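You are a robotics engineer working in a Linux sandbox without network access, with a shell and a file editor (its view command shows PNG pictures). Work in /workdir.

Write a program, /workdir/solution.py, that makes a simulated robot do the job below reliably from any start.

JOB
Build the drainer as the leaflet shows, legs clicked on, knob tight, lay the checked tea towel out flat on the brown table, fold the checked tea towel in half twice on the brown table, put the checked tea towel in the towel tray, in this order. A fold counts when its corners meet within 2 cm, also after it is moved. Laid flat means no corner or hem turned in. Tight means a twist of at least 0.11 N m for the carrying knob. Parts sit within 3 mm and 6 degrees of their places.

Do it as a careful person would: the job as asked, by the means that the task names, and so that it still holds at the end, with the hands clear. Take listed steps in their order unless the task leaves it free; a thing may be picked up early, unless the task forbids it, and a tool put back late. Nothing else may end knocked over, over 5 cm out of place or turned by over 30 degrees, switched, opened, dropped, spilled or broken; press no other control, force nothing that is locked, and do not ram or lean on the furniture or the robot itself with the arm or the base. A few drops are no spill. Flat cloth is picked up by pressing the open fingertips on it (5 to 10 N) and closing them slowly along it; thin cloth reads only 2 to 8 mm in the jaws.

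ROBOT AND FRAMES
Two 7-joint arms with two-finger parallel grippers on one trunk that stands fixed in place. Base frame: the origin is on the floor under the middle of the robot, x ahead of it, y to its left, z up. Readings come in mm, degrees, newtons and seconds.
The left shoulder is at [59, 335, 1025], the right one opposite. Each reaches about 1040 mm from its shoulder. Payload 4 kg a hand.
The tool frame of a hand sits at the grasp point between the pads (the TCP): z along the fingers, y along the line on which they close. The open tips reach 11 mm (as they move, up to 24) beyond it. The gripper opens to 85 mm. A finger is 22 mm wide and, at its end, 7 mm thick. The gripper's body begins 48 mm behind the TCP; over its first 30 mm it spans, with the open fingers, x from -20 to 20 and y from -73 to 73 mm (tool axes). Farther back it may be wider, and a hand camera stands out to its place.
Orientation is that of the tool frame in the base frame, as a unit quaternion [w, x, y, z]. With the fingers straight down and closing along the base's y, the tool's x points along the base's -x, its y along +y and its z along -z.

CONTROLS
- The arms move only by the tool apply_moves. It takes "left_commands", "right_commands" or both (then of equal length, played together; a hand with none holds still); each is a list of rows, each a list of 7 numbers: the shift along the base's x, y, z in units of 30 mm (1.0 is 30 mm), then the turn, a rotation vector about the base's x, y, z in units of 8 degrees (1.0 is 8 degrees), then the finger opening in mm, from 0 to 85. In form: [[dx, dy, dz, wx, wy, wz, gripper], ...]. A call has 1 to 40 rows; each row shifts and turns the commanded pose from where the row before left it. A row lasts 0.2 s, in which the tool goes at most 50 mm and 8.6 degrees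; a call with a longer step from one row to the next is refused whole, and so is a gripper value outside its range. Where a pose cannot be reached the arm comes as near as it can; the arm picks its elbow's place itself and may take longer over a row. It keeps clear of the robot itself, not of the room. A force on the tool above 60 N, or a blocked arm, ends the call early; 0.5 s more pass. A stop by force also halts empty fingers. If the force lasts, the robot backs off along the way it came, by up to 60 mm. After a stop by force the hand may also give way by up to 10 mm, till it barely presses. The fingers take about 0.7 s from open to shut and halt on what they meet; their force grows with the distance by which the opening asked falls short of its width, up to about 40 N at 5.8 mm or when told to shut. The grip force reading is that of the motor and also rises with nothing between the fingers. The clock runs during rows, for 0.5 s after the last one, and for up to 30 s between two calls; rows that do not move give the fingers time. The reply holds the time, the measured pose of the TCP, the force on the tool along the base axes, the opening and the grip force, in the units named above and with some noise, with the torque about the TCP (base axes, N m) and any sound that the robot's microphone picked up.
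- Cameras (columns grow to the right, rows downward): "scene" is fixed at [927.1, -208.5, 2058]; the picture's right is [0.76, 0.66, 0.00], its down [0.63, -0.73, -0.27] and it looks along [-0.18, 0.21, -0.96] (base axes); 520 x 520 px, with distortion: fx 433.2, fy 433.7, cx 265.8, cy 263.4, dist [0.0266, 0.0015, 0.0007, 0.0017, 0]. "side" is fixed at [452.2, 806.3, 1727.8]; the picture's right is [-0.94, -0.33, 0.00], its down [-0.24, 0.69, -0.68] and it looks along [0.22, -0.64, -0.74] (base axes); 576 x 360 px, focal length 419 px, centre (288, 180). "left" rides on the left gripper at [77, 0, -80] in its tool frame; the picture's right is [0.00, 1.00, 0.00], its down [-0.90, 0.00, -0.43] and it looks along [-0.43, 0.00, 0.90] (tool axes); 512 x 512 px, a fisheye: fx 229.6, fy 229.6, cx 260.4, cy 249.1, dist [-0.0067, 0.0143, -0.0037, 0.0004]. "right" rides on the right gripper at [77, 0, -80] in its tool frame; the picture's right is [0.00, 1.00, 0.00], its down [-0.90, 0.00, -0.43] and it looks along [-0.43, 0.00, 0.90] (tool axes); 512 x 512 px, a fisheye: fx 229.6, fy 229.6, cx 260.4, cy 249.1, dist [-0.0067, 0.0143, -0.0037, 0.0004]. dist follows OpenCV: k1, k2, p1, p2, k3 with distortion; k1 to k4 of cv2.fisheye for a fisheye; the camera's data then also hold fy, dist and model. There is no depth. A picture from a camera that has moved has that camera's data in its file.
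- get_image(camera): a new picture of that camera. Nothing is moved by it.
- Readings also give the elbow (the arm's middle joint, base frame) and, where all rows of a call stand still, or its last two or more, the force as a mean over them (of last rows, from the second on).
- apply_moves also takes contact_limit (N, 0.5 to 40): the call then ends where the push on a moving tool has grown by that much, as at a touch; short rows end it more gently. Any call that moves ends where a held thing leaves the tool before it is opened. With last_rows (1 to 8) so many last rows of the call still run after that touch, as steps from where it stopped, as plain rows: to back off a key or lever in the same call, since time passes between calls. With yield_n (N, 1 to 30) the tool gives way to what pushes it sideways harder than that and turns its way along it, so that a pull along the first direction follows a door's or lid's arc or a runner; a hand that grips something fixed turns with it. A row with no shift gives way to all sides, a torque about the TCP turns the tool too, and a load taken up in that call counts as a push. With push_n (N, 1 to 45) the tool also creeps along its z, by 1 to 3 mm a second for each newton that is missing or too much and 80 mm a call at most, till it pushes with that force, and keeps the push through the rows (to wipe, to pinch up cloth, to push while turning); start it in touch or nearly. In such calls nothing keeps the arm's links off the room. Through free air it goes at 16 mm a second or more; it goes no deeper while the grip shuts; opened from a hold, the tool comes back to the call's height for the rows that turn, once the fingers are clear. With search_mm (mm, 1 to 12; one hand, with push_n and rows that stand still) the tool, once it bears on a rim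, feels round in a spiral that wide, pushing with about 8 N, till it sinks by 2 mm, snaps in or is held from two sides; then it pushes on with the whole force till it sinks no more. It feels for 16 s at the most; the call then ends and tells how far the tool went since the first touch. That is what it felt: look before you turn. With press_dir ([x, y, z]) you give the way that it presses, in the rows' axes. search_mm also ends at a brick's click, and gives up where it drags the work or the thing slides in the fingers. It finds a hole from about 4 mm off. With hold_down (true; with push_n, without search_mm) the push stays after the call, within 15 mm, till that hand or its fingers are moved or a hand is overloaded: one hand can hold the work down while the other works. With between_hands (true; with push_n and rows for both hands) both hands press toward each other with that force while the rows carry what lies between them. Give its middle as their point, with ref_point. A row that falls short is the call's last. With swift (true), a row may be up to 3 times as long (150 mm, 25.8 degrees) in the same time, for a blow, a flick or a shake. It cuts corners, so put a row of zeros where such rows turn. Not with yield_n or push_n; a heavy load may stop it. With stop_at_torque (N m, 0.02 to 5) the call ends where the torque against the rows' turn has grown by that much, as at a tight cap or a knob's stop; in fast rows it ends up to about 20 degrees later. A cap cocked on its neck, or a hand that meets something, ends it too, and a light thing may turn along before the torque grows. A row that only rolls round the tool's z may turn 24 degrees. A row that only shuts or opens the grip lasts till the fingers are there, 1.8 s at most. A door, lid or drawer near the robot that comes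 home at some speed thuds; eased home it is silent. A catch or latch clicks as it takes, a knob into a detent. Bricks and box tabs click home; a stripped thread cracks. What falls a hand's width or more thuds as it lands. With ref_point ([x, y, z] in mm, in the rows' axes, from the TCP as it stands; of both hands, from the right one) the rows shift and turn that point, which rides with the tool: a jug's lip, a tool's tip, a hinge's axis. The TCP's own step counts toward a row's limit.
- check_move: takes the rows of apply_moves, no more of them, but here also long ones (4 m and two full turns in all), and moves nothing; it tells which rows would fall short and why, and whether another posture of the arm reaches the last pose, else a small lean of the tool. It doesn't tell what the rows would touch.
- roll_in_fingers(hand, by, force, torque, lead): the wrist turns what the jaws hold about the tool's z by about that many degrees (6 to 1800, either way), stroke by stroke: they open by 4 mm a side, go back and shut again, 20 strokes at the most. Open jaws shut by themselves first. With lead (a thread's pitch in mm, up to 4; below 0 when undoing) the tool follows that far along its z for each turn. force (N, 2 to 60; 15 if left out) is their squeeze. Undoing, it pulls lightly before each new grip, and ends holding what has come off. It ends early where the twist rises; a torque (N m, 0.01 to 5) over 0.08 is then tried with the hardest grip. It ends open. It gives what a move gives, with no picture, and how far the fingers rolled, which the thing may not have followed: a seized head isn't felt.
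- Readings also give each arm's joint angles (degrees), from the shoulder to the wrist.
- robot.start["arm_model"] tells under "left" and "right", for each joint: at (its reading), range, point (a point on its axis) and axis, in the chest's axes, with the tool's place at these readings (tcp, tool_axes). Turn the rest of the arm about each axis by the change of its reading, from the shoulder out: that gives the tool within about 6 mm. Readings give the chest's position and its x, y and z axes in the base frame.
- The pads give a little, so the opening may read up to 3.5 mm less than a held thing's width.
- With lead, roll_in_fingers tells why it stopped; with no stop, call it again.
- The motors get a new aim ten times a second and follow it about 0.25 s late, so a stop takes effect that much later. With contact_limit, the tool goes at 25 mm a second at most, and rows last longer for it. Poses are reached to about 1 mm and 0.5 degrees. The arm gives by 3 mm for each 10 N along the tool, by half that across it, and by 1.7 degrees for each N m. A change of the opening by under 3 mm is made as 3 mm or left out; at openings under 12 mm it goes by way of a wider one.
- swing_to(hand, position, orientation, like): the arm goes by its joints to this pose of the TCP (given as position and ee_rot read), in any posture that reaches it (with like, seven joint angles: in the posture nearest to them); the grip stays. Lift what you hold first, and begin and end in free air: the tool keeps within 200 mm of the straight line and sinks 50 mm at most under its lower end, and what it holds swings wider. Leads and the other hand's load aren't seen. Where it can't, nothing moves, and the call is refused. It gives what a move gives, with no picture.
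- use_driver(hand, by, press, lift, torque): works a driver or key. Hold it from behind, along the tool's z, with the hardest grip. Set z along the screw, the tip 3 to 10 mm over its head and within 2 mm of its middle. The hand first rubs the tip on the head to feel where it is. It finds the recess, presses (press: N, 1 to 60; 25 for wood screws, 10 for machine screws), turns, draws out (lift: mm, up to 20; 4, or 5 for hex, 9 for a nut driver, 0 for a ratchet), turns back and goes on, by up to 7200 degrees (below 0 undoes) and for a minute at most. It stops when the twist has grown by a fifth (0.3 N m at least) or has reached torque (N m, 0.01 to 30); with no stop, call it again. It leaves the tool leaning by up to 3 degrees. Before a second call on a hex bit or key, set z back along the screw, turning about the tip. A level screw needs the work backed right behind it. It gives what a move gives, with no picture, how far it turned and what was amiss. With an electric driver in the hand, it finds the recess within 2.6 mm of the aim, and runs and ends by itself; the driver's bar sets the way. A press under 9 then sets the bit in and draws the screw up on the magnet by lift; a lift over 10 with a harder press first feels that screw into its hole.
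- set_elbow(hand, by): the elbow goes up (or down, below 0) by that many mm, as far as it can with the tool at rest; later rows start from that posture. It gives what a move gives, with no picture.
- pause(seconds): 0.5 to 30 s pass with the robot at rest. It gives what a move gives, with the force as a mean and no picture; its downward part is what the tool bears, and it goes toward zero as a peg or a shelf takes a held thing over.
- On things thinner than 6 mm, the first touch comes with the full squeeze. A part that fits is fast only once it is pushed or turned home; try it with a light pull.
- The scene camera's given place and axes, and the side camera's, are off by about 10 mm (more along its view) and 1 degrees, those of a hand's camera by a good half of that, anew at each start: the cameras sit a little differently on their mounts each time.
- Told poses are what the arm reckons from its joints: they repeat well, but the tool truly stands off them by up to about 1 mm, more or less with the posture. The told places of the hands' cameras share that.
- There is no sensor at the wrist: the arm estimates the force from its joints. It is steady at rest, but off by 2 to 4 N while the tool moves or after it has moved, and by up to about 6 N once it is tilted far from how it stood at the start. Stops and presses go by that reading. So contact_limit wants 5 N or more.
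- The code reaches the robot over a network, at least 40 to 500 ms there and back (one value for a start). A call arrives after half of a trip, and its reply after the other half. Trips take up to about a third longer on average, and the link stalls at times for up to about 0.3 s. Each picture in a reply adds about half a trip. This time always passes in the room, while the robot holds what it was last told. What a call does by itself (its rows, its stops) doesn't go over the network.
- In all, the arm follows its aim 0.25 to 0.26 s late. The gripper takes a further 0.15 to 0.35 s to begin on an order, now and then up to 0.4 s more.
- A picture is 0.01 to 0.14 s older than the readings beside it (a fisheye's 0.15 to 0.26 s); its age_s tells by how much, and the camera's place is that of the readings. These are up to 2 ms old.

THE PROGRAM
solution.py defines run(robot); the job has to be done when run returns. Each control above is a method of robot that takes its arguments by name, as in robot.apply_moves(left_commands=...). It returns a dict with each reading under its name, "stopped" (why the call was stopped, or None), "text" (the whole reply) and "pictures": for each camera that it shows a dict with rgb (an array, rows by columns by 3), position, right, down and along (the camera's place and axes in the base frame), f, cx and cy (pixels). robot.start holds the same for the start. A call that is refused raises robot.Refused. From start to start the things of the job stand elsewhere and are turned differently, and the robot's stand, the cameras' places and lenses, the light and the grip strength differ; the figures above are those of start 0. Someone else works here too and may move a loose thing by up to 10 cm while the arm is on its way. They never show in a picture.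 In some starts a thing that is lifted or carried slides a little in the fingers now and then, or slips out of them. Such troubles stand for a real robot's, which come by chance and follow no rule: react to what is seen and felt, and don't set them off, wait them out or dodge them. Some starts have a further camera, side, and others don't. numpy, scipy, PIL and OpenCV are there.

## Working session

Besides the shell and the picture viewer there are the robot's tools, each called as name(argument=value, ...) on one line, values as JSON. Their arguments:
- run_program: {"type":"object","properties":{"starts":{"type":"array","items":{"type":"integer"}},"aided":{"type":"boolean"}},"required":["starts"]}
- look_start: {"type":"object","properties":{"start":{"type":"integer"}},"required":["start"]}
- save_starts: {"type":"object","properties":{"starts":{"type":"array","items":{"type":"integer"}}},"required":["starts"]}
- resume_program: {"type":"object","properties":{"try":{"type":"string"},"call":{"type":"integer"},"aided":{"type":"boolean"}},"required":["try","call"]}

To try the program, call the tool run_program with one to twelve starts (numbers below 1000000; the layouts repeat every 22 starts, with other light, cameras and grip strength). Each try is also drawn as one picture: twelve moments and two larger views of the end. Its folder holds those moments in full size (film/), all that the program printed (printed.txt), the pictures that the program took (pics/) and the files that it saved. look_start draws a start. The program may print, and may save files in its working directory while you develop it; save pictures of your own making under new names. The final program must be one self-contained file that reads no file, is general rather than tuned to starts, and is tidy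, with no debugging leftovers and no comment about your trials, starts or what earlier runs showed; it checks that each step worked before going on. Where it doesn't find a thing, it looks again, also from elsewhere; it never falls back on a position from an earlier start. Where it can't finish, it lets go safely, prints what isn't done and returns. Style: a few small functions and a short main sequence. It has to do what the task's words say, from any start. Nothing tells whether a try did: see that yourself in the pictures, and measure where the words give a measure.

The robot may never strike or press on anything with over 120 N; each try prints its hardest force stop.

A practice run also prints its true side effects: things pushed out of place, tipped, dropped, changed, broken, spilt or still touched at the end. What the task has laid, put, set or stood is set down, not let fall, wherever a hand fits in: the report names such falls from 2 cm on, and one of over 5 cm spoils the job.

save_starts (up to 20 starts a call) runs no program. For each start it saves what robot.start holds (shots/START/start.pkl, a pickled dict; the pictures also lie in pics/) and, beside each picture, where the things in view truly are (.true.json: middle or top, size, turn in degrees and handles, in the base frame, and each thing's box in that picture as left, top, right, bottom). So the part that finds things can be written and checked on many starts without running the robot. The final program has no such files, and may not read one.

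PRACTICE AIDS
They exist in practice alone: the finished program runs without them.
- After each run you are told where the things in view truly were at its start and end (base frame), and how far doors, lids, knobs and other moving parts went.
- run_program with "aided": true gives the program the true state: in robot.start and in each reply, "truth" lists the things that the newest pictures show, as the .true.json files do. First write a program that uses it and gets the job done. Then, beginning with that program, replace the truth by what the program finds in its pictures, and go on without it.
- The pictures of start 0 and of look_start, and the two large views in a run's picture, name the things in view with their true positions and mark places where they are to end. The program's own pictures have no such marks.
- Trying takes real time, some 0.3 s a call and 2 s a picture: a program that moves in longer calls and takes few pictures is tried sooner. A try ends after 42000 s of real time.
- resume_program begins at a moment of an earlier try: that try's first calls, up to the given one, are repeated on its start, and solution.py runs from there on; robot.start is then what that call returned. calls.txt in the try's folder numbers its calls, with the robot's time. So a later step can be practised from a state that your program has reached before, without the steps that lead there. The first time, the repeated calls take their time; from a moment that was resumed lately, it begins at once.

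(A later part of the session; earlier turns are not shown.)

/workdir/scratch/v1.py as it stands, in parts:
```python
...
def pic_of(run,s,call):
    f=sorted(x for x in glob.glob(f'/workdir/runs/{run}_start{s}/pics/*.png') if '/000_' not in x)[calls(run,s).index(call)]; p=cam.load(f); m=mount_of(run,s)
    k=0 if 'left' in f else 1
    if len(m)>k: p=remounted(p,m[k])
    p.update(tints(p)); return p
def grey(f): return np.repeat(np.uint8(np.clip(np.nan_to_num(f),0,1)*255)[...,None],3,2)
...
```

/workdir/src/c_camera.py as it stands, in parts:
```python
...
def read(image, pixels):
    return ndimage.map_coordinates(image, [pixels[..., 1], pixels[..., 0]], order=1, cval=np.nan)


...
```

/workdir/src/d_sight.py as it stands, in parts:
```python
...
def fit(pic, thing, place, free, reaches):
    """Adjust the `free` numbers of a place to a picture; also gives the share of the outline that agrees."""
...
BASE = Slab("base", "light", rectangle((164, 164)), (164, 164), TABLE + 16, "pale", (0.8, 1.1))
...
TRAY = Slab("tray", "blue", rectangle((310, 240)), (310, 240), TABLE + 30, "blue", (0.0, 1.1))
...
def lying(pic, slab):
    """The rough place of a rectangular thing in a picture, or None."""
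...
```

```bash
cd /workdir && cat src/f_cloth.py
```

```text
# ---------------------------------------------------------------- seeing the towel
# A cover marks the spots of the table's plan that the towel lies on.

TOWEL = np.array([512.0, 369.0])
PLAN = grid((440, -600), (1100, 600), TABLE, 2)
SPOTS = PLAN[..., :2]
TABLE_EDGE = Slab("table's edge", "wood", lambda eye: pieces(np.linspace((0, 150, 0), (0, -150, 0), 21)), *[None] * 4)
Layout = namedtuple("Layout", "edge lane free tray")


def lay_of_the_land(arms, drainer):
    """The table's near edge, the middle of the lane between tray and drainer, where a hand has room, and the tray."""
    park(arms, "left")
    tray = calibrate(arms, "right", TRAY)
    right = placed(tray, [(x, TRAY.size[1] / 2, 0) for x in np.array([-0.5, 0.5]) * TRAY.size[0]])[:, 1].max()
    left = placed(drainer, np.array(PEGS) * 82 / 68)[:, 1].min()
    lane = min((left + right) / 2, right + 300)
    for y in (0, -60, 60):
        arms.move({"right": view_pose("right", lane + y)})
        edge, share = fit(arms.picture("right"), TABLE_EDGE, [500, lane + y, TABLE, 0, 0, 0], [0], (14, 5, 2))
        if share > 0.4:
            free = (np.abs((PLAN - drainer[:3]) @ stance(drainer))[..., :2].max(-1) > 150) & (SPOTS[..., 1] > right + 30)
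            return Layout(edge[0], lane, free & (SPOTS[..., 0] > edge[0] + 12) & (SPOTS[..., 0] < 895), tray)
    raise Unfinished("the table's edge is not to be found")


def view_pose(hand, y, x=555.0):
    return pose_of(hand, (x, y), TABLE + 256, 0, (10, 0))


def overhead(arms, hand):
    return in_reach(hand, raised(arms.aim[hand], OVER_KNOB + 10))


def park(arms, hand):
    arms.move({hand: [overhead(arms, hand), view_pose(hand, 400 * SIDE[hand], 520)]}, 85)


def survey(arms, views, height=2):
    """The towel's cover; `views` gives the y from which each hand looks."""
    for x in (555, 680, 500):
        arms.move({h: [overhead(arms, h), view_pose(h, y, x)] for h, y in views.items()}, 85)
        pics = [arms.picture(hand) for hand in views]
        first = SPOTS[..., 1] > np.mean(list(views.values()))
        red, white = (np.where(first, *(sample(p, p[tint], PLAN + [0, 0, height]) for p in (pics[0], pics[-1]))) > 0.45
                      for tint in ("red", "white"))
        body = cv2.morphologyEx(cv2.morphologyEx(np.uint8(red), cv2.MORPH_OPEN, disc(1)), cv2.MORPH_CLOSE, disc(7))
        body = cv2.morphologyEx(body | white & cv2.dilate(body, disc(4)), cv2.MORPH_CLOSE, disc(3))
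        labels = ndimage.label(ndimage.binary_fill_holes(body))[0]
        sizes = np.bincount(labels.ravel(), minlength=2)[1:]
        if sizes.max() > 1500:
            return labels == 1 + sizes.argmax()
    raise Unfinished("the towel is not to be found")


def survey_lane(arms, layout):
    return survey(arms, {hand: layout.lane + 150 * SIDE[hand] for hand in HANDS})


def heading_of(cover):
    """The bearing across the cover's longer side."""
    _, sides, angle = cv2.minAreaRect(SPOTS[cover].astype(np.float32))
    return wrap(angle + 90 * (sides[0] > sides[1]), 180)


def corners_of(cover, heading):
    """Far left, near left, near right and far right, as seen along `heading`."""
    points = SPOTS[cover]
    return np.array([points[np.argmax(points @ unit(heading + turn))] for turn in (45, 135, -135, -45)])


def excess(cover, size):
    """By how much the cover's sides exceed those of a rectangle, and the ratio of their areas."""
    corners = corners_of(cover, heading_of(cover))
    sides = np.linalg.norm(corners - np.roll(corners, 1, axis=0), axis=1)
    return sides - np.tile(size, 2), 4 * cover.sum() / np.prod(size)


def bluntness(cover):
    """The largest share of a disc round a corner that the towel covers: a quarter if no corner is turned in."""
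    return max(cover[np.linalg.norm(SPOTS - corner, axis=-1) < 28].mean() for corner in corners_of(cover, heading_of(cover)))


def lies_flat(cover, layout):
    longer, area = excess(cover, TOWEL)
    on_table = SPOTS[cover][:, 0].min() > layout.edge - 8
    return on_table and longer.min() > -22 and area > 0.955 and bluntness(cover) < 0.36


def lies_folded(cover, size):
    longer, area = excess(cover, size)
    return longer.min() > -22 and longer.max() < 16 and area > 0.9


# ---------------------------------------------------------------- handling cloth

DOWN = [0, 0, -1]


def on_table(hand, xy, heading, lean=0.0):
    """The pose, leaning no more than it has to, in which the shut fingertips touch the table."""
    pose = pose_of(hand, xy, TABLE, heading, lean * unit(heading), heading)
    return shifted(pose, z=11 * np.sin(np.radians(np.linalg.norm(pose[4:]))))


def touch_down(arms, poses, opening):
    poses = {hand: shifted(pose, z=3 - tip_loss(opening)) for hand, pose in poses.items()}
    arms.move({h: [raised(arms.aim[h], TABLE + 60), shifted(p, z=70), shifted(p, z=22)] for h, p in poses.items()}, opening)
    arms.move(poses, step=5, contact_limit=8)


def lift(arms, hands, height=70):
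    arms.move({hand: [shifted(arms.aim[hand], z=15), shifted(arms.aim[hand], z=height)] for hand in hands}, step=30)


def let_go(arms, hands, opening):
    arms.fingers(hands, [opening])
    lift(arms, hands)


def gripping(arms):
    return [hand for hand in HANDS if arms.opening[hand] == 0 and arms.width(hand) > 0.8]


def gather(arms, poses, opening, force):
    """Press the open fingertips on the cloth, shut them slowly along it and lift a little."""
    touch_down(arms, poses, opening)
    closing = np.linspace(opening, 0, 4 + int(opening / 12))
    arms.fingers(poses, [opening] * 2 + [*closing, 0], push_n=force, press_dir=DOWN)
    arms.move({hand: shifted(arms.aim[hand], z=20) for hand in poses}, step=10)


def pinch(arms, poses, middle, opening):
    """Take hold of one layer; a hand that misses or takes a wad tries again, wider and nearer the middle."""
    for wider in (0, 8, 16):
        gather(arms, {h: shifted(p, *(wider * unit(bearing(middle - p[:2])))) for h, p in poses.items()}, opening + wider, 8)
        poses = {hand: pose for hand, pose in poses.items() if not 0.8 < arms.width(hand) < 5.5}
        if not poses:
            return True
        arms.move({hand: shifted(arms.aim[hand], z=-15) for hand in poses})
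        let_go(arms, poses, opening + wider + 8)
    return False


def press_and_slide(arms, starts, ends, opening=85):
    """Move the cloth, with all its layers, under the open fingertips."""
    touch_down(arms, starts, opening)
    spans = {hand: (ends[hand] - starts[hand]) * [1, 1, 0, 1, 0, 0] for hand in starts}
    shares = [0, 0, 0, *np.linspace(0, 1, 4 + int(max(np.abs(s).max() for s in spans.values()) / 7)), 1]
    arms.play({hand: [(arms.aim[hand] + share * span, opening) for share in shares] for hand, span in spans.items()},
              push_n=10, press_dir=DOWN)
    lift(arms, starts)


def string_out(arms, layout):
    """Put the towel back on the table with whichever hand still has it."""
    holding = gripping(arms)
    if len(holding) == 2:
        arms.fingers(["left"], [40])
    for hand in holding[-1:]:
        park(arms, HANDS[hand == "left"])
        way = [(arms.aim[hand][0] - layout.edge, -40, 400, 15), (290, -60, 400, 40), (250, 170, 15, 12)]
        arms.move({hand: [pose_of(hand, (layout.edge + x, layout.lane + y * SIDE[hand]), TABLE + z, 0, (lean, 0))
                          for x, y, z, lean in way]}, step=30)
        let_go(arms, [hand], 40)


def carry_between(arms, layout, headings, way, width):
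    """Take the towel, `width` between the hands, along rows of x from the table's edge, height and lean."""
    paths = {h: [pose_of(h, (layout.edge + x, layout.lane + SIDE[h] * width / 2), TABLE + z, headings[h], (lean, 0))
                 for x, z, lean in way] for h in HANDS}
    arms.move(paths, step=30)
    return len(gripping(arms)) == 2


def stretch(arms):
    """Draw the hands apart until the cloth is taut; gives the width to hold it at."""
    slack = TOWEL[0] - arms.aim["left"][1] + arms.aim["right"][1]
    arms.move({hand: shifted(arms.aim[hand], y=slack / 2 * SIDE[hand]) for hand in HANDS}, step=5, contact_limit=5)
    return arms.aim["left"][1] - arms.aim["right"][1] - 6


# ---------------------------------------------------------------- laying the towel out

def best_spot(cover, layout, merit, heading, margin=11):
    """The spot of most merit where both fingertips, closing across `heading`, are well on the cloth."""
    depth, across = 2 * ndimage.distance_transform_edt(cover), 10 * unit(heading + 90)
    fits = layout.free & (np.minimum(*(ndimage.shift(depth, s * across, order=1) for s in (1, -1))) >= margin)
    if not fits.any():
        raise Unfinished("the towel lies where it cannot be pinched")
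    return SPOTS[fits][np.argmax(merit[fits])]


def take_heap(arms, layout, cover):
    """Take a heap by its left tip and by the hem at its middle; gives the headings that untwist what is between."""
    heading = heading_of(cover)
    along, depth = SPOTS @ unit(heading + 90), SPOTS @ unit(heading)
    middle = (along[cover].min() + along[cover].max()) / 2
    tip = best_spot(cover, layout, along - depth, heading - 15, 7)
    hem = best_spot(cover, layout, -depth - 3 * np.abs(along - middle), heading, 8)
    return take_hold(arms, cover, on_table("left", tip, heading - 15, 20), on_table("right", hem, heading + 45, 12), 36) \
        and {"left": 0, "right": 135}


def take_corners(arms, layout, cover, side):
    """Take the two far corners (side 1) or the two near ones (side -1)."""
    heading = heading_of(cover)
    poses = [on_table(hand, best_spot(cover, layout, SPOTS @ (SIDE[hand] * unit(heading + 90) + side * unit(heading)),
                                      np.clip(heading, -40, 40)), np.clip(heading, -40, 40), 12) for hand in HANDS]
    return take_hold(arms, cover, *poses, 32) and {"left": 0, "right": 0}


def take_hold(arms, cover, left, right, opening):
    middle, apart = SPOTS[cover].mean(0), np.linalg.norm(left[:2] - right[:2])
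    if apart > 220:
        return pinch(arms, {"left": left, "right": right}, middle, opening)
    if not pinch(arms, {"left": left}, middle, 32):
        return False
    arms.move({"left": arms.aim["left"] + [0, max(10, 135 - apart), 0, 0, 0, -28]})
    return pinch(arms, {"right": right}, middle, opening)


def draw_over_table(arms, layout, headings, side):
    """Hang the towel up taut and lay it down, the held hem leading: away over the table's edge, or towards the robot."""
    width = min(340, np.linalg.norm(arms.aim["left"][:2] - arms.aim["right"][:2]) + 210)
    arms.move({hand: shifted(arms.aim[hand], y=SIDE[hand] * 30 * (width < 340), z=60) for hand in HANDS})
    if not carry_between(arms, layout, headings, [(140, 410, 20) if side > 0 else (260, 410, 35)], min(width, 300)):
        return False
    width = stretch(arms)
    hang, *way = ([(-45, 410, 10), (-45, 300, 10), (0, 210, 10), (220, 70, 15), (345, 20, 24), (378, 8, 24)] if side > 0
                  else [(400, 430, 55), (380, 380, 52), (360, 340, 48), (100, 90, 25), (5, 14, 20)])
    if len(gripping(arms)) < 2 or not carry_between(arms, layout, headings, [hang], width):
        return False
    arms.fingers(HANDS, [0] * 2)
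    if not carry_between(arms, layout, headings, way, width):
        return False
    if side > 0:
        arms.fingers(HANDS, [0] * 2, push_n=7, press_dir=DOWN)
        arms.play({h: [(shifted(arms.aim[h], y=SIDE[h] * 20 * share), 44 * share) for share in (0.2, 0.4, 0.6, 0.8, 1, 1)]
                   for h in HANDS}, push_n=7, press_dir=DOWN)
    let_go(arms, HANDS, 44 if side > 0 else 30)
    return True


def lay_flat(arms, layout):
    """Lay the towel by its near and its far corners in turn until it is flat; gives its cover."""
    side = -1
    for attempt in range(12):
        cover = survey_lane(arms, layout)
        if lies_flat(cover, layout):
            return cover
        heap = attempt == 0 and excess(cover, TOWEL)[1] < 0.24
        headings = take_heap(arms, layout, cover) if heap else take_corners(arms, layout, cover, side)
        if headings and draw_over_table(arms, layout, headings, side):
            side = -side
        else:
            string_out(arms, layout)
    raise Unfinished("the towel does not come to lie flat")


# ---------------------------------------------------------------- folding the towel

def fold_lengthwise(arms, layout, cover):
    """Lift the flat towel by the ends of its long middle line and draw it back over the table's edge."""
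    far_left, near_left, near_right, far_right = corners_of(cover, heading_of(cover))
    ends = {"left": (far_left + near_left) / 2, "right": (far_right + near_right) / 2}
    middle = (ends["left"] + ends["right"]) / 2
    inward = {hand: bearing(middle - end) for hand, end in ends.items()}
    poses = {hand: on_table(hand, ends[hand] + 13 * unit(inward[hand]), inward[hand]) for hand in HANDS}
    way = [(180, 110, 0), (120, 220, 0), (-40, 220, 0), (-40, 90, 0), (20, 45, 0), (190, 20, 0), (205, 10, 0)]
    if pinch(arms, poses, middle, 36):
        width = np.linalg.norm(arms.aim["left"][:2] - arms.aim["right"][:2])
        if carry_between(arms, layout, {hand: -90 * SIDE[hand] for hand in HANDS}, way, width):
            let_go(arms, HANDS, 16)
    string_out(arms, layout)


def middle_line(cover):
    """The near and the far end of the line that halves a strip, and that line's bearing."""
    corners = corners_of(cover, heading_of(cover))
    heading = bearing(corners[0] + corners[1] - corners[2] - corners[3]) - 90
    offsets = SPOTS[cover] - corners.mean(0)
    depths = offsets[np.abs(offsets @ unit(heading + 90)) < 8] @ unit(heading)
    return *(corners.mean(0) + depth * unit(heading) for depth in (depths.min(), depths.max())), heading


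def lift_strip(arms, layout, cover):
    """Crease both layers of the strip at its folded edge, then take it by its middle; False if a layer stays behind."""
    near, far, heading = middle_line(cover)
    arms.move({"left": view_pose("left", layout.lane + 290)})
    for xy, opening in ((far - 22 * unit(heading), 50), ((near + far) / 2, 76)):
        if gripping(arms):
            arms.move({"right": shifted(arms.aim["right"], z=-12)})
            arms.fingers(["right"], [20])
        gather(arms, {"right": on_table("right", xy, heading)}, opening, 12)
    arms.move({"right": raised(arms.aim["right"], TABLE + 110)}, step=20)
    left_end = (SPOTS[survey(arms, {"left": layout.lane + 290})] - near) @ unit(heading + 90)
    return gripping(arms) and left_end.max() < 170


def smooth_strip(arms, layout):
    """Put a lifted strip back and stroke it out to its length."""
    pose = arms.aim["right"].copy()
    arms.move({"right": shifted(pose, z=TABLE + 25 - pose[2])}, step=20)
    let_go(arms, ["right"], 40)
    starts, ends = ({h: on_table(h, pose[:2] + [0, y * SIDE[h]], -90 * SIDE[h]) for h in HANDS} for y in (115, 235))
    press_and_slide(arms, starts, ends, 70)


def fold_across(arms, layout, cover):
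    """Hang the strip from its middle, turn it a quarter round and draw it back over the table's edge."""
    for _ in range(3):
        if lift_strip(arms, layout, cover):
            break
        smooth_strip(arms, layout)
        cover = survey_lane(arms, layout)
    else:
        return
    way = [pose_of("right", (layout.edge + x, layout.lane - 40), TABLE + z, 90, towards=0)
           for x, z in ((-40, 280), (-40, 130), (30, 60), (225, 25), (245, 13))]
    arms.move({"right": [shifted(raised(arms.aim["right"], TABLE + 280), x=-25), way[0]]}, step=30, turn=6)
    arms.fingers(["right"], [0] * 2)
    arms.move({"right": way[1:]}, step=25)
    arms.fingers(["right"], [22])
    arms.move({"right": [shifted(way[-1], z=18), shifted(way[-1], x=40, z=26) + [0, 0, 0, 0, 7, 0]]}, step=15)


def fold_twice(arms, layout):
    for _ in range(3):
        fold_lengthwise(arms, layout, lay_flat(arms, layout))
        cover = survey_lane(arms, layout)
        if lies_folded(cover, TOWEL / [1, 2]):
            fold_across(arms, layout, cover)
            if lies_folded(survey(arms, {"right": layout.lane - 40}, 6), TOWEL / 2):
                return
    raise Unfinished("the folds do not come out even")


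# ---------------------------------------------------------------- putting the towel away

def shove(arms, view, goal, heading, slack, height):
    """Slide and turn the folded towel until its middle is at `goal` and its length along `heading`; gives its corners."""
    for _ in range(4):
        cover = survey(arms, {"right": view}, height)
        turn = wrap(heading - heading_of(cover) - 90, 180)
        corners = corners_of(cover, heading - turn)
        if np.all(np.abs([*(corners.mean(0) - goal), turn]) < slack):
            return corners
        start, end = (on_table("right", xy, share * turn) for xy, share in ((corners.mean(0), -0.5), (goal, 0.5)))
        press_and_slide(arms, {"right": shifted(start, z=height)}, {"right": end})
    raise Unfinished("the folded towel does not slide into place")


def grip_overhang(arms, layout, y):
    """Take the part of the towel that juts over the table's edge by its faces."""
    slant = np.radians(75)

    def pose(opening, back=0, up=0):
        x = layout.edge - 4 + tip_loss(opening) * np.sin(slant) + opening / 2 * np.cos(slant) - back
        return pose_of("right", (x, y), TABLE + 4 + up, 90, (np.degrees(slant), 0))

    arms.move({"right": [pose(85, 30, 120), pose(85, 85), pose(85, 40, -5), pose(85, 0, -5)]}, 85)
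    arms.play({"right": [(pose(opening), opening) for opening in (70, 55, 40, 25, 10, 0, 0)]})


def put_in_tray(arms, layout):
    """Clamp the folded towel where its four corners lie, hang it over the tray and lay it in."""
    half, tray = TOWEL / 4, layout.tray
    park(arms, "left")
    corner = shove(arms, -20, np.array([layout.edge - 28 + half[0], -20]), 0, (6, 20, 4), 6)[2]
    grip_overhang(arms, layout, corner[1] + 28)
    way = [pose_of("right", (x, y), TABLE + z, 90, (lean, 0))
           for x, y, z, lean in ((520, corner[1] + 28, 60, 68), (600, corner[1] + 28, 210, 45), (700, -150, 350, 40))]
    way += [pose_of("right", placed(tray, (x, 28 - half[1], 0))[:2], TABLE + z, tray[3] + 90, lean * unit(tray[3]))
            for x, z, lean in ((155, 350, 45), (150, 295, 45), (100, 220, 42), (-55, 55, 30), (-105, 18, 24))]
    arms.move({"right": way[:4]}, step=30)
    arms.fingers(["right"], [0] * 2)
    arms.move({"right": way[4:]}, step=25)
    let_go(arms, ["right"], 26)
    shove(arms, tray[1], tray[:2], tray[3], (20, 18, 6), 10)
```

```bash
cd /workdir && for f in dev/trace.py dev/clear.py dev/ctrace.py dev/exp6.py dev/exp7.py mk.sh lg.sh cl.sh scratch/v1.py scratch/c0.py; do echo "=== $f"; cat $f; done
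```

```text
=== dev/trace.py


# ---------------------------------------------------------------- DEV ONLY
import functools, json, traceback
LOG = open("log.txt", "w"); DEPTH = [0]; STATE = {'pics': 0, 'truth': {}}
def fmt(x):
    if isinstance(x, (Part, Slab)): return x.name
    if isinstance(x, Layout): return 'L(%.1f,%.1f,%s)' % (x.edge, x.lane, fmt(x.tray)) if not STATE.get('sv') else ''
    if isinstance(x, np.ndarray): return str(np.round(x, 1).tolist()).replace(' ', '') if x.size < 30 else '<%d>' % x.size
    if isinstance(x, (float, np.floating)): return '%.2f' % x
    if isinstance(x, (tuple, list)): return '(' + ','.join(map(fmt, x)) + ')'
    if isinstance(x, dict): return '{' + ','.join('%s:%s' % (k, fmt(v)) for k, v in x.items()) + '}' if 'rgb' not in x else 'pic'
    return '' if isinstance(x, Arms) else str(x)
def log(*a): print(' ' * DEPTH[0] + ' '.join(map(fmt, a)), file=LOG, flush=True)
def traced(name):
    f = globals()[name]
    @functools.wraps(f)
    def g(*a, **k):
        log('>', name, *a, k or ''); DEPTH[0] += 1
        try: r = f(*a, **k)
        finally: DEPTH[0] -= 1
        if r is not None: log('<', name, r)
        return r
    globals()[name] = g
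def valued(name):
    f = globals()[name]
    def g(*a, **k):
        r = f(*a, **k); log('=', name, r); return r
    globals()[name] = g
class Spy:
    def __init__(s, robot): s.r = robot; s.start = robot.start; s.Refused = robot.Refused; s.n = 0; s.t = 0
    def __getattr__(s, name):
        def call(**k):
            if s.t > STATE.get('cap', 1e9): raise TimeoutError('cap')
            r = getattr(s.r, name)(**k); s.n += 1; s.t = r.get('time') or s.t
            if name == 'get_image':
                STATE['pics'] += 1; T = r.get('truth') or []
                log('#%d' % s.n, 'pic', STATE['pics'], k['camera'])
                for t in T:
                    if 'own_corners' in t and STATE.get('cloth'): log('   towel', np.int32(t['own_corners']).tolist(), 'top', t['top_z'], str(t.get('lies_open')))
                json.dump(T, open('truth%03d.json' % STATE['pics'], 'w'))
            elif name != 'pause':
                extra = [l[:110] for l in r['text'].split('\n') if l and not l.startswith(('time', 'left_', 'right_', 'chest', 'stopped', '(left joints', '(right joints'))]
                opts = {a: b for a, b in k.items() if 'commands' not in a}
                for h in HANDS:
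                    if h + '_commands' in k or k.get('hand') == h:
                        log('#%d' % s.n, '%.0fs' % s.t, h[0], np.array(r[h + '_position']), 'w', '%.1f/%.0f' % (r[h + '_width'], r[h + '_finger_force']), 'F', np.array(r[h + '_contact_force']), opts or '', (r['stopped'] or '')[:130].replace('the force on the tool changed by as much as was asked; the commanded pose now lies on the row', 'TOUCH'), extra or '')
            return r
        return call
def guarded(robot, body):
    robot = Spy(robot)
    try: body(Arms(robot))
    except Unfinished as e: print('UNFINISHED', e); log('UNFINISHED', e)
    except Exception as e: print('ERROR', repr(e)[:150]); log(traceback.format_exc())
    print('t', robot.t)
=== dev/clear.py
def truth(A, cam='scene'): return A.robot.get_image(camera=cam)['truth']
BASES = [(610,358),(622,393),(617,394),(618,369),(598,336),(610,387),(621,420),(601,355),(610,360),(615,342),(613,371),(612,368),(621,352),(627,373),(608,363),(622,400),(618,418),(616,348),(614,362),(614,406),(614,421),(614,411)]
def layout_no(robot):
    b = [t for t in robot.start['truth'] if t['name'] == 'drainer base'][0]['centre'][:2]
    return int(np.argmin(np.linalg.norm(np.array(BASES) - b, axis=1)))
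def clear_table(A):
    names = ('cutlery cup', 'drainer leg', 'carrying knob', 'marker ring')
    home = {h: pose_of(h, (474, 230 * SIDE[h]), 936, 0, (10, 0)) for h in HANDS}
    A.move(home, swift=True, step=100, turn=24)
    def job(h, t):
        x, y, _ = t['centre']
        az = bearing(np.array([x - 59, y - 335 * SIDE[h]])); lean = max(0, (np.hypot(x - 59, y - 335 * SIDE[h]) - 660) / 5)
        z = {98: 822, 66: 790, 9: 743}[int(max(t['size'][2], 9))] if t.get('tilt', 0) < 30 else 743; w = min(85, t['size'][0] + 18)
        g = pose_of(h, (x, y), z, az * (lean > 0), unit(az) * lean); up = shifted(g, z=861 - g[2] + (45 if z > 800 else 0))
        out = up.copy(); out[0] = 430; out[1] = SIDE[h] * max(y * SIDE[h], 110)
        a = A.aim[h]
        tr = [(a + (up - a) * s, w) for s in (.25, .5, .75, 1)] + [(up + (g - up) * s, w) for s in (.4, .8, 1, 1)] + [(g, 0)] * 3 + [(g + (up - g) * s, 0) for s in (.5, 1)]
        return tr + [(up + (out - up) * s, 0) for s in (.33, .66, 1, 1)] + [(out, w + 5)]
    T = [t for t in A.robot.start['truth'] if t['name'] in names]
    for sweep in range(3):
        for group in ([t for t in T if t['name'] == names[0]], [t for t in T if t['name'] != names[0]]):
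            group.sort(key=lambda t: -t['centre'][1])
            while group:
                a = group.pop(0); far = [t for t in group if a['centre'][1] - t['centre'][1] > 175 and t['centre'][1] < 90 and a['centre'][1] > -60]
                if far:
                    group.remove(far[0]); A.play({'left': job('left', a), 'right': job('right', far[0])}, swift=True)
                else:
                    h = 'left' if a['centre'][1] > 20 else 'right'; o = 'right' if h == 'left' else 'left'; tr = job(h, a); b = A.aim[o].copy()
                    A.play({h: tr, o: [(b + (home[o] - b) * min(1, (i + 1) / 3), A.opening[o]) for i in range(len(tr))]}, swift=True)
        T = [t for t in truth(A) if t['name'] in names and t['centre'][2] > 735 and t['centre'][0] > 495]
        log('left over', A.reply['time'], [(t['name'], t['centre']) for t in T])
        if not T: break
=== dev/ctrace.py
for n in 'lay_of_the_land pinch press_and_slide string_out take_heap take_corners draw_over_table lay_flat fold_lengthwise lift_strip smooth_strip fold_across shove grip_overhang put_in_tray'.split(): traced(n)
for n in 'best_spot stretch middle_line lies_flat lies_folded'.split(): valued(n)
def towel_truth(A, tag):
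    for cam in ('scene', 'left', 'right'):
        for t in A.robot.get_image(camera=cam).get('truth') or []:
            if 'own_corners' in t:
                E = np.array(t['own_corners'], float); STATE['E'] = E
                log('TRUE', tag, np.int32(E).tolist(), 'top', int(t['top_z']), 'open', str(t['lies_open']), 'gaps', np.int32([np.linalg.norm(E[i] - E[j]) for i in range(4) for j in range(i)]).tolist()); return E
_survey = survey
def survey(arms, views, height=2):
    c = _survey(arms, views, height); STATE['sv'] = STATE.get('sv', 0) + 1; np.savez_compressed('cover%02d.npz' % STATE['sv'], c=c)
    h = heading_of(c); K = corners_of(c, h)
    log('SURVEY', STATE['sv'], 'pic', STATE['pics'], 'head', h, np.int32(K).tolist(), 'sides', np.int32(np.linalg.norm(K - np.roll(K, 1, 0), axis=1)).tolist(), 'area %.3f' % excess(c, TOWEL)[1], 'blunt', bluntness(c), 'ymax', SPOTS[c][:, 1].max())
    towel_truth(arms, 'survey'); return c
def after(name):
    f = globals()[name]
    def g(arms, *a, **k):
        r = f(arms, *a, **k); towel_truth(arms, name); return r
    globals()[name] = g
for n in 'gather carry_between grip_overhang'.split(): after(n)
_fingers = Arms.fingers
def fingers(self, hands, openings, **k):
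    r = _fingers(self, hands, openings, **k)
    if list(openings) == [0, 0] and not k and len(hands) == 1: towel_truth(self, 'hang')
    return r
Arms.fingers = fingers
=== dev/exp6.py
for n in 'locate calibrate find_part set_aside pick_up put_on height_at click_leg_on put_plate_on screw_knob_on'.split(): traced(n)
for n in 'fit_mount lying grasp_pose lower carrying'.split(): valued(n)
_fit = fit
def fit(pic, thing, place, free, reaches):
    r = _fit(pic, thing, place, free, reaches)
    if reaches != (3, 2): log('= fit', thing, np.array(place, float), r, contrast(pic, thing, r[0][:3]) if isinstance(thing, Part) else '')
    return r
_standing = standing
def standing(pic):
    r = _standing(pic); log('= standing', [(k, p[:2]) for k, p in r]); return r
def run(robot):
    def body(arms):
        build_drainer(arms)
        calibrate(arms, 'right', TRAY)
    guarded(robot, body)
=== dev/exp7.py
def run(robot):
    k = layout_no(robot); STATE['cap'] = 560
    def body(arms):
        clear_table(arms)
        base = calibrate(arms, 'left', BASE)
        layout = lay_of_the_land(arms, base)
        if k in (3, 13, 16):
            f = globals()['lift_strip']
            def once(*a):
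                globals()['lift_strip'] = f; f(*a); log('FORCED UNDO'); return False
            globals()['lift_strip'] = once
        fold_twice(arms, layout)
        put_in_tray(arms, layout)
        print('done')
    guarded(robot, body)
=== mk.sh
cd /workdir; cat src/[a-y]_*.py "$@" > solution.py; python3 -m py_compile solution.py && wc -l solution.py
=== lg.sh
# lg.sh RUN START [from] [to]
grep -v "^ *towel ((788\| pic [0-9]" /workdir/runs/$1_start$2/log.txt | sed -E "s/\((left|right) joints allow[^)]*\)?//; s/\((left|right) j[^)]*$//; s/stopped in row [0-9]+ \((left|right) hand\)://; s/; the commanded pose is now the measured one//; s/,0.0,0.0\]/]/g; s/\.0([],])/\1/g; s/ +$//"
=== cl.sh
# cl.sh RUN START : compact cloth log
python3 - $1 $2 <<'P'
import re,sys
out=[]
for l in open(f'/workdir/runs/{sys.argv[1]}_start{sys.argv[2]}/log.txt'):
    l=l.strip()
    if m:=re.match(r'SURVEY (\d+).* sides (\S+) area (\S+) blunt (\S+)',l): out.append(f'\nS{m[1]} {m[2]} a{m[3]} b{m[4]}')
    elif m:=re.match(r'TRUE survey (\S+) top (\d+) open (\S+) gaps (\S+)',l): out.append(f'T{re.sub(r",74[0-5][)]",")",m[1])[1:-1] if len(sys.argv)<0 else ""} top{m[2]} o{m[3]} g{m[4]}')
    elif m:=re.match(r'TRUE hang.* gaps (\S+)',l): out.append('hang'+m[1])
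    elif m:=re.match(r'> (take_heap|take_corners|smooth_strip|fold_lengthwise|lift_strip|grip_overhang|press_and_slide).*?(-?1)?$',l): out.append('|'+m[1].split('_')[m[1][0]=='t']+(m[2] or ''))
    elif m:=re.match(r'= stretch (\d+)',l): out.append('str'+m[1])
    elif m:=re.match(r'< (draw_over_table|lift_strip|pinch) (False|\(\))',l): out.append(m[1][:5]+'-FAIL')
    elif m:=re.match(r'#\d+ (\d+)s ([lr]) \[(\d+)\S*?,(-?\d+).* w (\S+) F.*push_n:(8|12)',l): out.append(f'{m[2]}({m[3]},{m[4]})')
    elif re.search('FORCED|UNFIN|Error|out of reach|overload|above 60',l): out.append('!!'+(l[:8]+l[l.find('out of reach')-11:][:60] if 'reach' in l else l[:60]))
print(' '.join(out))
P
=== scratch/v1.py
exec(open('/workdir/scratch/v0.py').read())
import glob,re
def mount_of(run,s):
    m=re.findall(r'= fit_mount \(\[([^\]]*)\]',open(f'/workdir/runs/{run}_start{s}/log.txt').read()); return [np.array(eval(x)) for x in m]
def pic_of(run,s,call):
    f=sorted(x for x in glob.glob(f'/workdir/runs/{run}_start{s}/pics/*.png') if '/000_' not in x)[calls(run,s).index(call)]; p=cam.load(f); m=mount_of(run,s)
    k=0 if 'left' in f else 1
    if len(m)>k: p=remounted(p,m[k])
    p.update(tints(p)); return p
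def grey(f): return np.repeat(np.uint8(np.clip(np.nan_to_num(f),0,1)*255)[...,None],3,2)
def truth_of(run,s,call):
    n=re.search(r'#%d pic (\d+)'%call,open(f'/workdir/runs/{run}_start{s}/log.txt').read()).group(1); return json.load(open(f'/workdir/runs/{run}_start{s}/truth{int(n):03d}.json'))
def calls(run,s): return [int(x) for x in re.findall(r'#(\d+) pic',open(f'/workdir/runs/{run}_start{s}/log.txt').read())]
=== scratch/c0.py
exec(open('/workdir/scratch/v1.py').read())
def pv(pics,z=742,s=1.5,lo=(440,-340),hi=(1000,320)):
    G=grid(lo,hi,z,s)[::-1,::-1]
    out=[]
    for p in pics:
        m=project(p,G).astype(np.float32); out.append(cv2.remap(p['rgb'],m[...,0],m[...,1],cv2.INTER_CUBIC))
    return np.where((G[...,1]>-20)[...,None],out[0],out[-1])
def two(run,s,name): return [cam.load(f'/workdir/runs/{run}_start{s}/{name}{h}.pkl') for h in HANDS]
PLAN = grid((440, -600), (1100, 600), TABLE + 2, 2)
def cover_of(pics,mid=-20,up=0):
    red,white=(np.where(PLAN[...,1]>mid,*(sample(p,p[t],PLAN+[0,0,up]) for p in (pics[0],pics[-1])))>0.45 for t in('red','white'))
    body=cv2.morphologyEx(cv2.morphologyEx(np.uint8(red),cv2.MORPH_OPEN,disc(1)),cv2.MORPH_CLOSE,disc(7))
    body=cv2.morphologyEx(body|(white&cv2.dilate(body,disc(4))),cv2.MORPH_CLOSE,disc(3))
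    lab,n=ndimage.label(ndimage.binary_fill_holes(body))
    return lab==1+np.argmax(np.bincount(lab.ravel())[1:])
def tinted(ps): return [dict(p,**tints(p)) for p in ps]
```

View /workdir/start0/pics/000_scene.png

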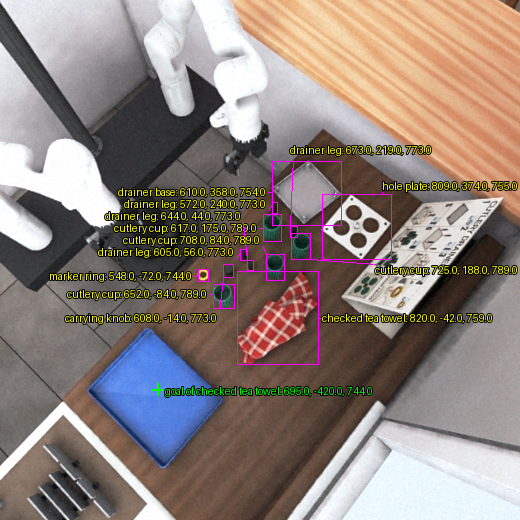

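```bash
cd /workdir && cat scratch/v0.py; for s in 132 134; do echo == $s; sh lg.sh 021 $s | cut -c1-200 | tail -32; ls runs/021_start$s runs/021_start$s/pics | head -60 | tr '\n' ' '; done
```

```text
import sys; sys.path[:0]=['/workdir/dev']
import cam,json,numpy as np,cv2,time
exec(''.join(open('/workdir/src/'+f).read() for f in('a_head.py','b_motion.py','c_camera.py','d_sight.py')))
def things(s): return [t for t in json.load(open(f'/workdir/shots/{s}/pics/000_scene.true.json'))['things'] if 'centre' in t]
== 132
#4 23s l [427.2,110.9,930] w 74.8/0 F [-1.1,0.3,-0.2] {swift:True}
#4 23s r [469.4,-230.3,959.5] w 74.8/0 F [-0.3,-1.2,0.3] {swift:True}
#5 29s l [429.3,239.7,885.2] w 39.1/0 F [-0.4,1.7,-1] {swift:True}
#5 29s r [428.4,-110.5,884.7] w 39.7/0 F [1.3,-0.9,1.1] {swift:True}
#6 35s l [429.3,218.9,884.9] w 39.7/0 F [-0.7,0,0.3] {swift:True}
#6 35s r [429.6,-109.8,885.1] w 51.3/0 F [0.8,-0.5,1.1] {swift:True}
#7 42s l [430.2,110.3,884.6] w 39.7/0 F [-0.7,0.3,-0.4] {swift:True}
#7 42s r [469.7,-230.1,959.6] w 51.3/0 F [2.3,-1.3,-0.1] {swift:True}
#8 48s l [469.9,230.1,959.4] w 39.7/0 F [-1.3,0.7,-0.4] {swift:True}
#8 48s r [430,-110.1,885] w 57.1/0 F [0.7,-1.1,-1.3] {swift:True}
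left over 47.60 ((cutlery cup,(549.00,145.00,766.00)))
#10 54s l [430.4,145,885] w 75.7/0 F [-0.1,-0.4,-0.7] {swift:True}
#10 54s r [469.8,-229.9,959.7] w 57.1/0 F [0.8,-0.1,0.6] {swift:True}
left over 54.00 ()
#12 59s l [694.4,384.8,1009.6] w 75.7/0 F [-0.3,0.3,0.8]
#15 62s l [704.1,449.4,894.3] w 75.7/0 F [-0.3,0,-0.4]
#18 68s l [594.3,371.4,1004.7] w 75.7/0 F [-0.8,0.4,-0.4]
#21 75s l [703.4,263.2,1003.7] w 75.7/0 F [0.4,0.4,0.1]
#24 81s l [516.4,262.6,894.5] w 75.7/0 F [-1.2,0,0.1]
> lay_of_the_land  [611.2,355.6,756,-9.1]
 #27 86s l [514.8,400.4,1019.7] w 85.3/0 F [0.9,-1.1,-0.9]
 #28 90s r [694.7,-384.5,1008.5] w 57.1/0 F [-0.1,-0.4,-0.6]
 #31 94s r [745.6,-473,939.8] w 57.1/0 F [-0.2,-0.9,1.4]
 #34 97s r [825.6,-384.7,1007.7] w 57.1/0 F [2.2,-1.2,-1]
 #37 102s r [693.7,-185.5,1009.2] w 57.1/0 F [0.8,-2.3,1.1]
 #40 105s r [824.6,-186.4,1006.5] w 57.1/0 F [0.4,0.6,0.7]
 #43 110s r [730.3,-532.5,1009] w 57.1/0 F [0.2,0.3,-0.1]
 #46 113s r [748,-480.7,938.9] w 57.1/0 F [0.9,-1,0.2]
 #49 117s r [614.2,-354.2,1008.3] w 57.1/0 F [-0.2,-1.7,1]
 #52 121s r [740.4,-470,938.3] w 57.1/0 F [1.1,-0.2,0.6]
 #55 127s r [728.3,2.4,1007] w 57.1/0 F [1.1,-2.6,0.4]
UNFINISHED the tray is not to be found
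runs/021_start132: calls.txt film film.png log.txt pics printed.txt solution.py truth001.json truth002.json truth003.json truth004.json truth005.json truth006.json truth007.json truth008.json truth009.json truth010.json truth011.json truth012.json truth013.json truth014.json truth015.json truth016.json truth017.json  runs/021_start132/pics: 000_left.json 000_left.png 000_right.json 000_right.png 000_scene.json 000_scene.png 000_side.json 000_side.png 016_scene.json 016_scene.png 019_scene.json 019_scene.png 023_left.json 023_left.png 026_left.json 026_left.png 030_left.json 030_left.png 034_left.json 034_left.png 038_left.json 038_left.png 043_right.json 043_right.png 047_right.json 047_right.png 050_right.json 050_right.png 054_right.json 054_right.png 057_right.json 057_right.png 061_right.json == 134
#1 3s l [469.6,229,959.5] w 85.3/0 F [-1.9,0.3,0.2] {swift:True}
#1 3s r [469.2,-230.3,959.3] w 85.3/0 F [-0.9,2.7,-0.3] {swift:True}
#2 10s l [429.6,203.8,929.2] w 74.8/0 F [1.5,-0.7,-0.7] {swift:True}
#2 10s r [429.9,-132.8,929.6] w 75.6/0 F [-0.9,3.6,0] {swift:True}
#3 16s l [426.4,117.3,929.5] w 75.6/0 F [-0.9,-1.5,-1.9] {swift:True}
#3 16s r [469.5,-229.9,959.2] w 75.6/0 F [0,1.1,0.7] {swift:True}
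#4 21s l [430.1,110.4,929.9] w 75.6/0 F [-2.2,-1.9,-0.3] {swift:True}
#4 21s r [469.5,-230,959.6] w 75.6/0 F [-0.2,1.3,-0.2] {swift:True}
#5 28s l [430.1,238.2,885.4] w 39.7/0 F [0.1,-0.7,1] {swift:True}
#5 28s r [429.5,-109.5,884.9] w 56.7/0 F [2.3,2.4,-0.7] {swift:True}
#6 34s l [429.8,164,885.5] w 39.7/0 F [-1.1,-1.7,-1.9] {swift:True}
#6 34s r [429.7,-110.2,885] w 39.7/0 F [0.5,1.5,0.3] {swift:True}
#7 39s l [429.6,122.8,885] w 39.7/0 F [-0.6,-1.6,-1.7] {swift:True}
#7 39s r [469.8,-230.1,959.9] w 39.7/0 F [-1.2,1.1,-1.1] {swift:True}
#8 45s l [469.2,230.1,959.9] w 39.7/0 F [-2.1,-2.4,-2] {swift:True}
#8 45s r [427.9,-111.7,884.9] w 51.7/0 F [0.3,2.4,1.3] {swift:True}
left over 44.80 ()
#10 49s l [694,384.8,1008.5] w 39.7/0 F [-3.6,-1.3,-3.3]
#13 51s l [661.6,451,940.1] w 39.7/0 F [-3.3,-2.9,-0.8]
#16 54s l [825.3,383.6,1007.3] w 39.7/0 F [-4.1,-0.4,-3]
#19 57s l [692.4,185.1,1008.6] w 39.7/0 F [-2.7,-0.7,-2.1]
#22 60s l [662.1,450.7,938.7] w 39.7/0 F [-1.8,-2.1,-0.9]
#25 63s l [825.2,187.4,1006] w 39.7/0 F [-3.1,0,-0.5]
#28 67s l [730.7,532,1008.9] w 39.7/0 F [-1.7,-0.6,-2.4]
#31 69s l [657.5,441.7,939.3] w 39.7/0 F [-1.5,-1.8,0]
#34 72s l [614,354.7,1009.7] w 39.7/0 F [-1.3,-2.3,-1.5]
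#37 74s l [667.4,452.6,938.5] w 39.7/0 F [-2.3,-0.1,-2.6]
#40 79s l [728.5,-0.9,1008.6] w 39.7/0 F [-0.8,-1.5,-0.9]
UNFINISHED the base is not to be found
runs/021_start134: calls.txt film film.png log.txt pics printed.txt solution.py truth001.json truth002.json truth003.json truth004.json truth005.json truth006.json truth007.json truth008.json truth009.json truth010.json truth011.json truth012.json  runs/021_start134/pics: 000_left.json 000_left.png 000_right.json 000_right.png 000_scene.json 000_scene.png 000_side.json 000_side.png 016_scene.json 016_scene.png 020_left.json 020_left.png 023_left.json 023_left.png 027_left.json 027_left.png 030_left.json 030_left.png 034_left.json 034_left.png 037_left.json 037_left.png 041_left.json 041_left.png 044_left.json 044_left.png 048_left.json 048_left.png 051_left.json 051_left.png 055_left.json 055_left.png 
```

```bash
cd /workdir/scratch && cat > a1.py <<'E'
exec(open('/workdir/scratch/c0.py').read())
rows=[]
for s,call,slab in ((132,33,TRAY),(134,15,BASE)):
    p=pic_of('021',s,call)
    print(s,lying(p,slab))
    rows.append(np.hstack([p['rgb'],grey(p[slab.mask]),grey(p[slab.tint])]))
    pl=lying(p,slab)
    if pl is not None: print(fit(p,slab,pl,[0,1,3],(8,4,2)))
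cv2.imwrite('/workdir/v/m.png',np.vstack(rows)[...,::-1])
E
python3 a1.py
```

```text
132 [ 695.99987793 -421.99993896  770.            0.            0.
    0.        ]
(array([ 6.96188146e+02, -4.21990862e+02,  7.70000000e+02,  1.62668524e-01,
        0.00000000e+00,  0.00000000e+00]), np.float64(0.0))
134 None
```

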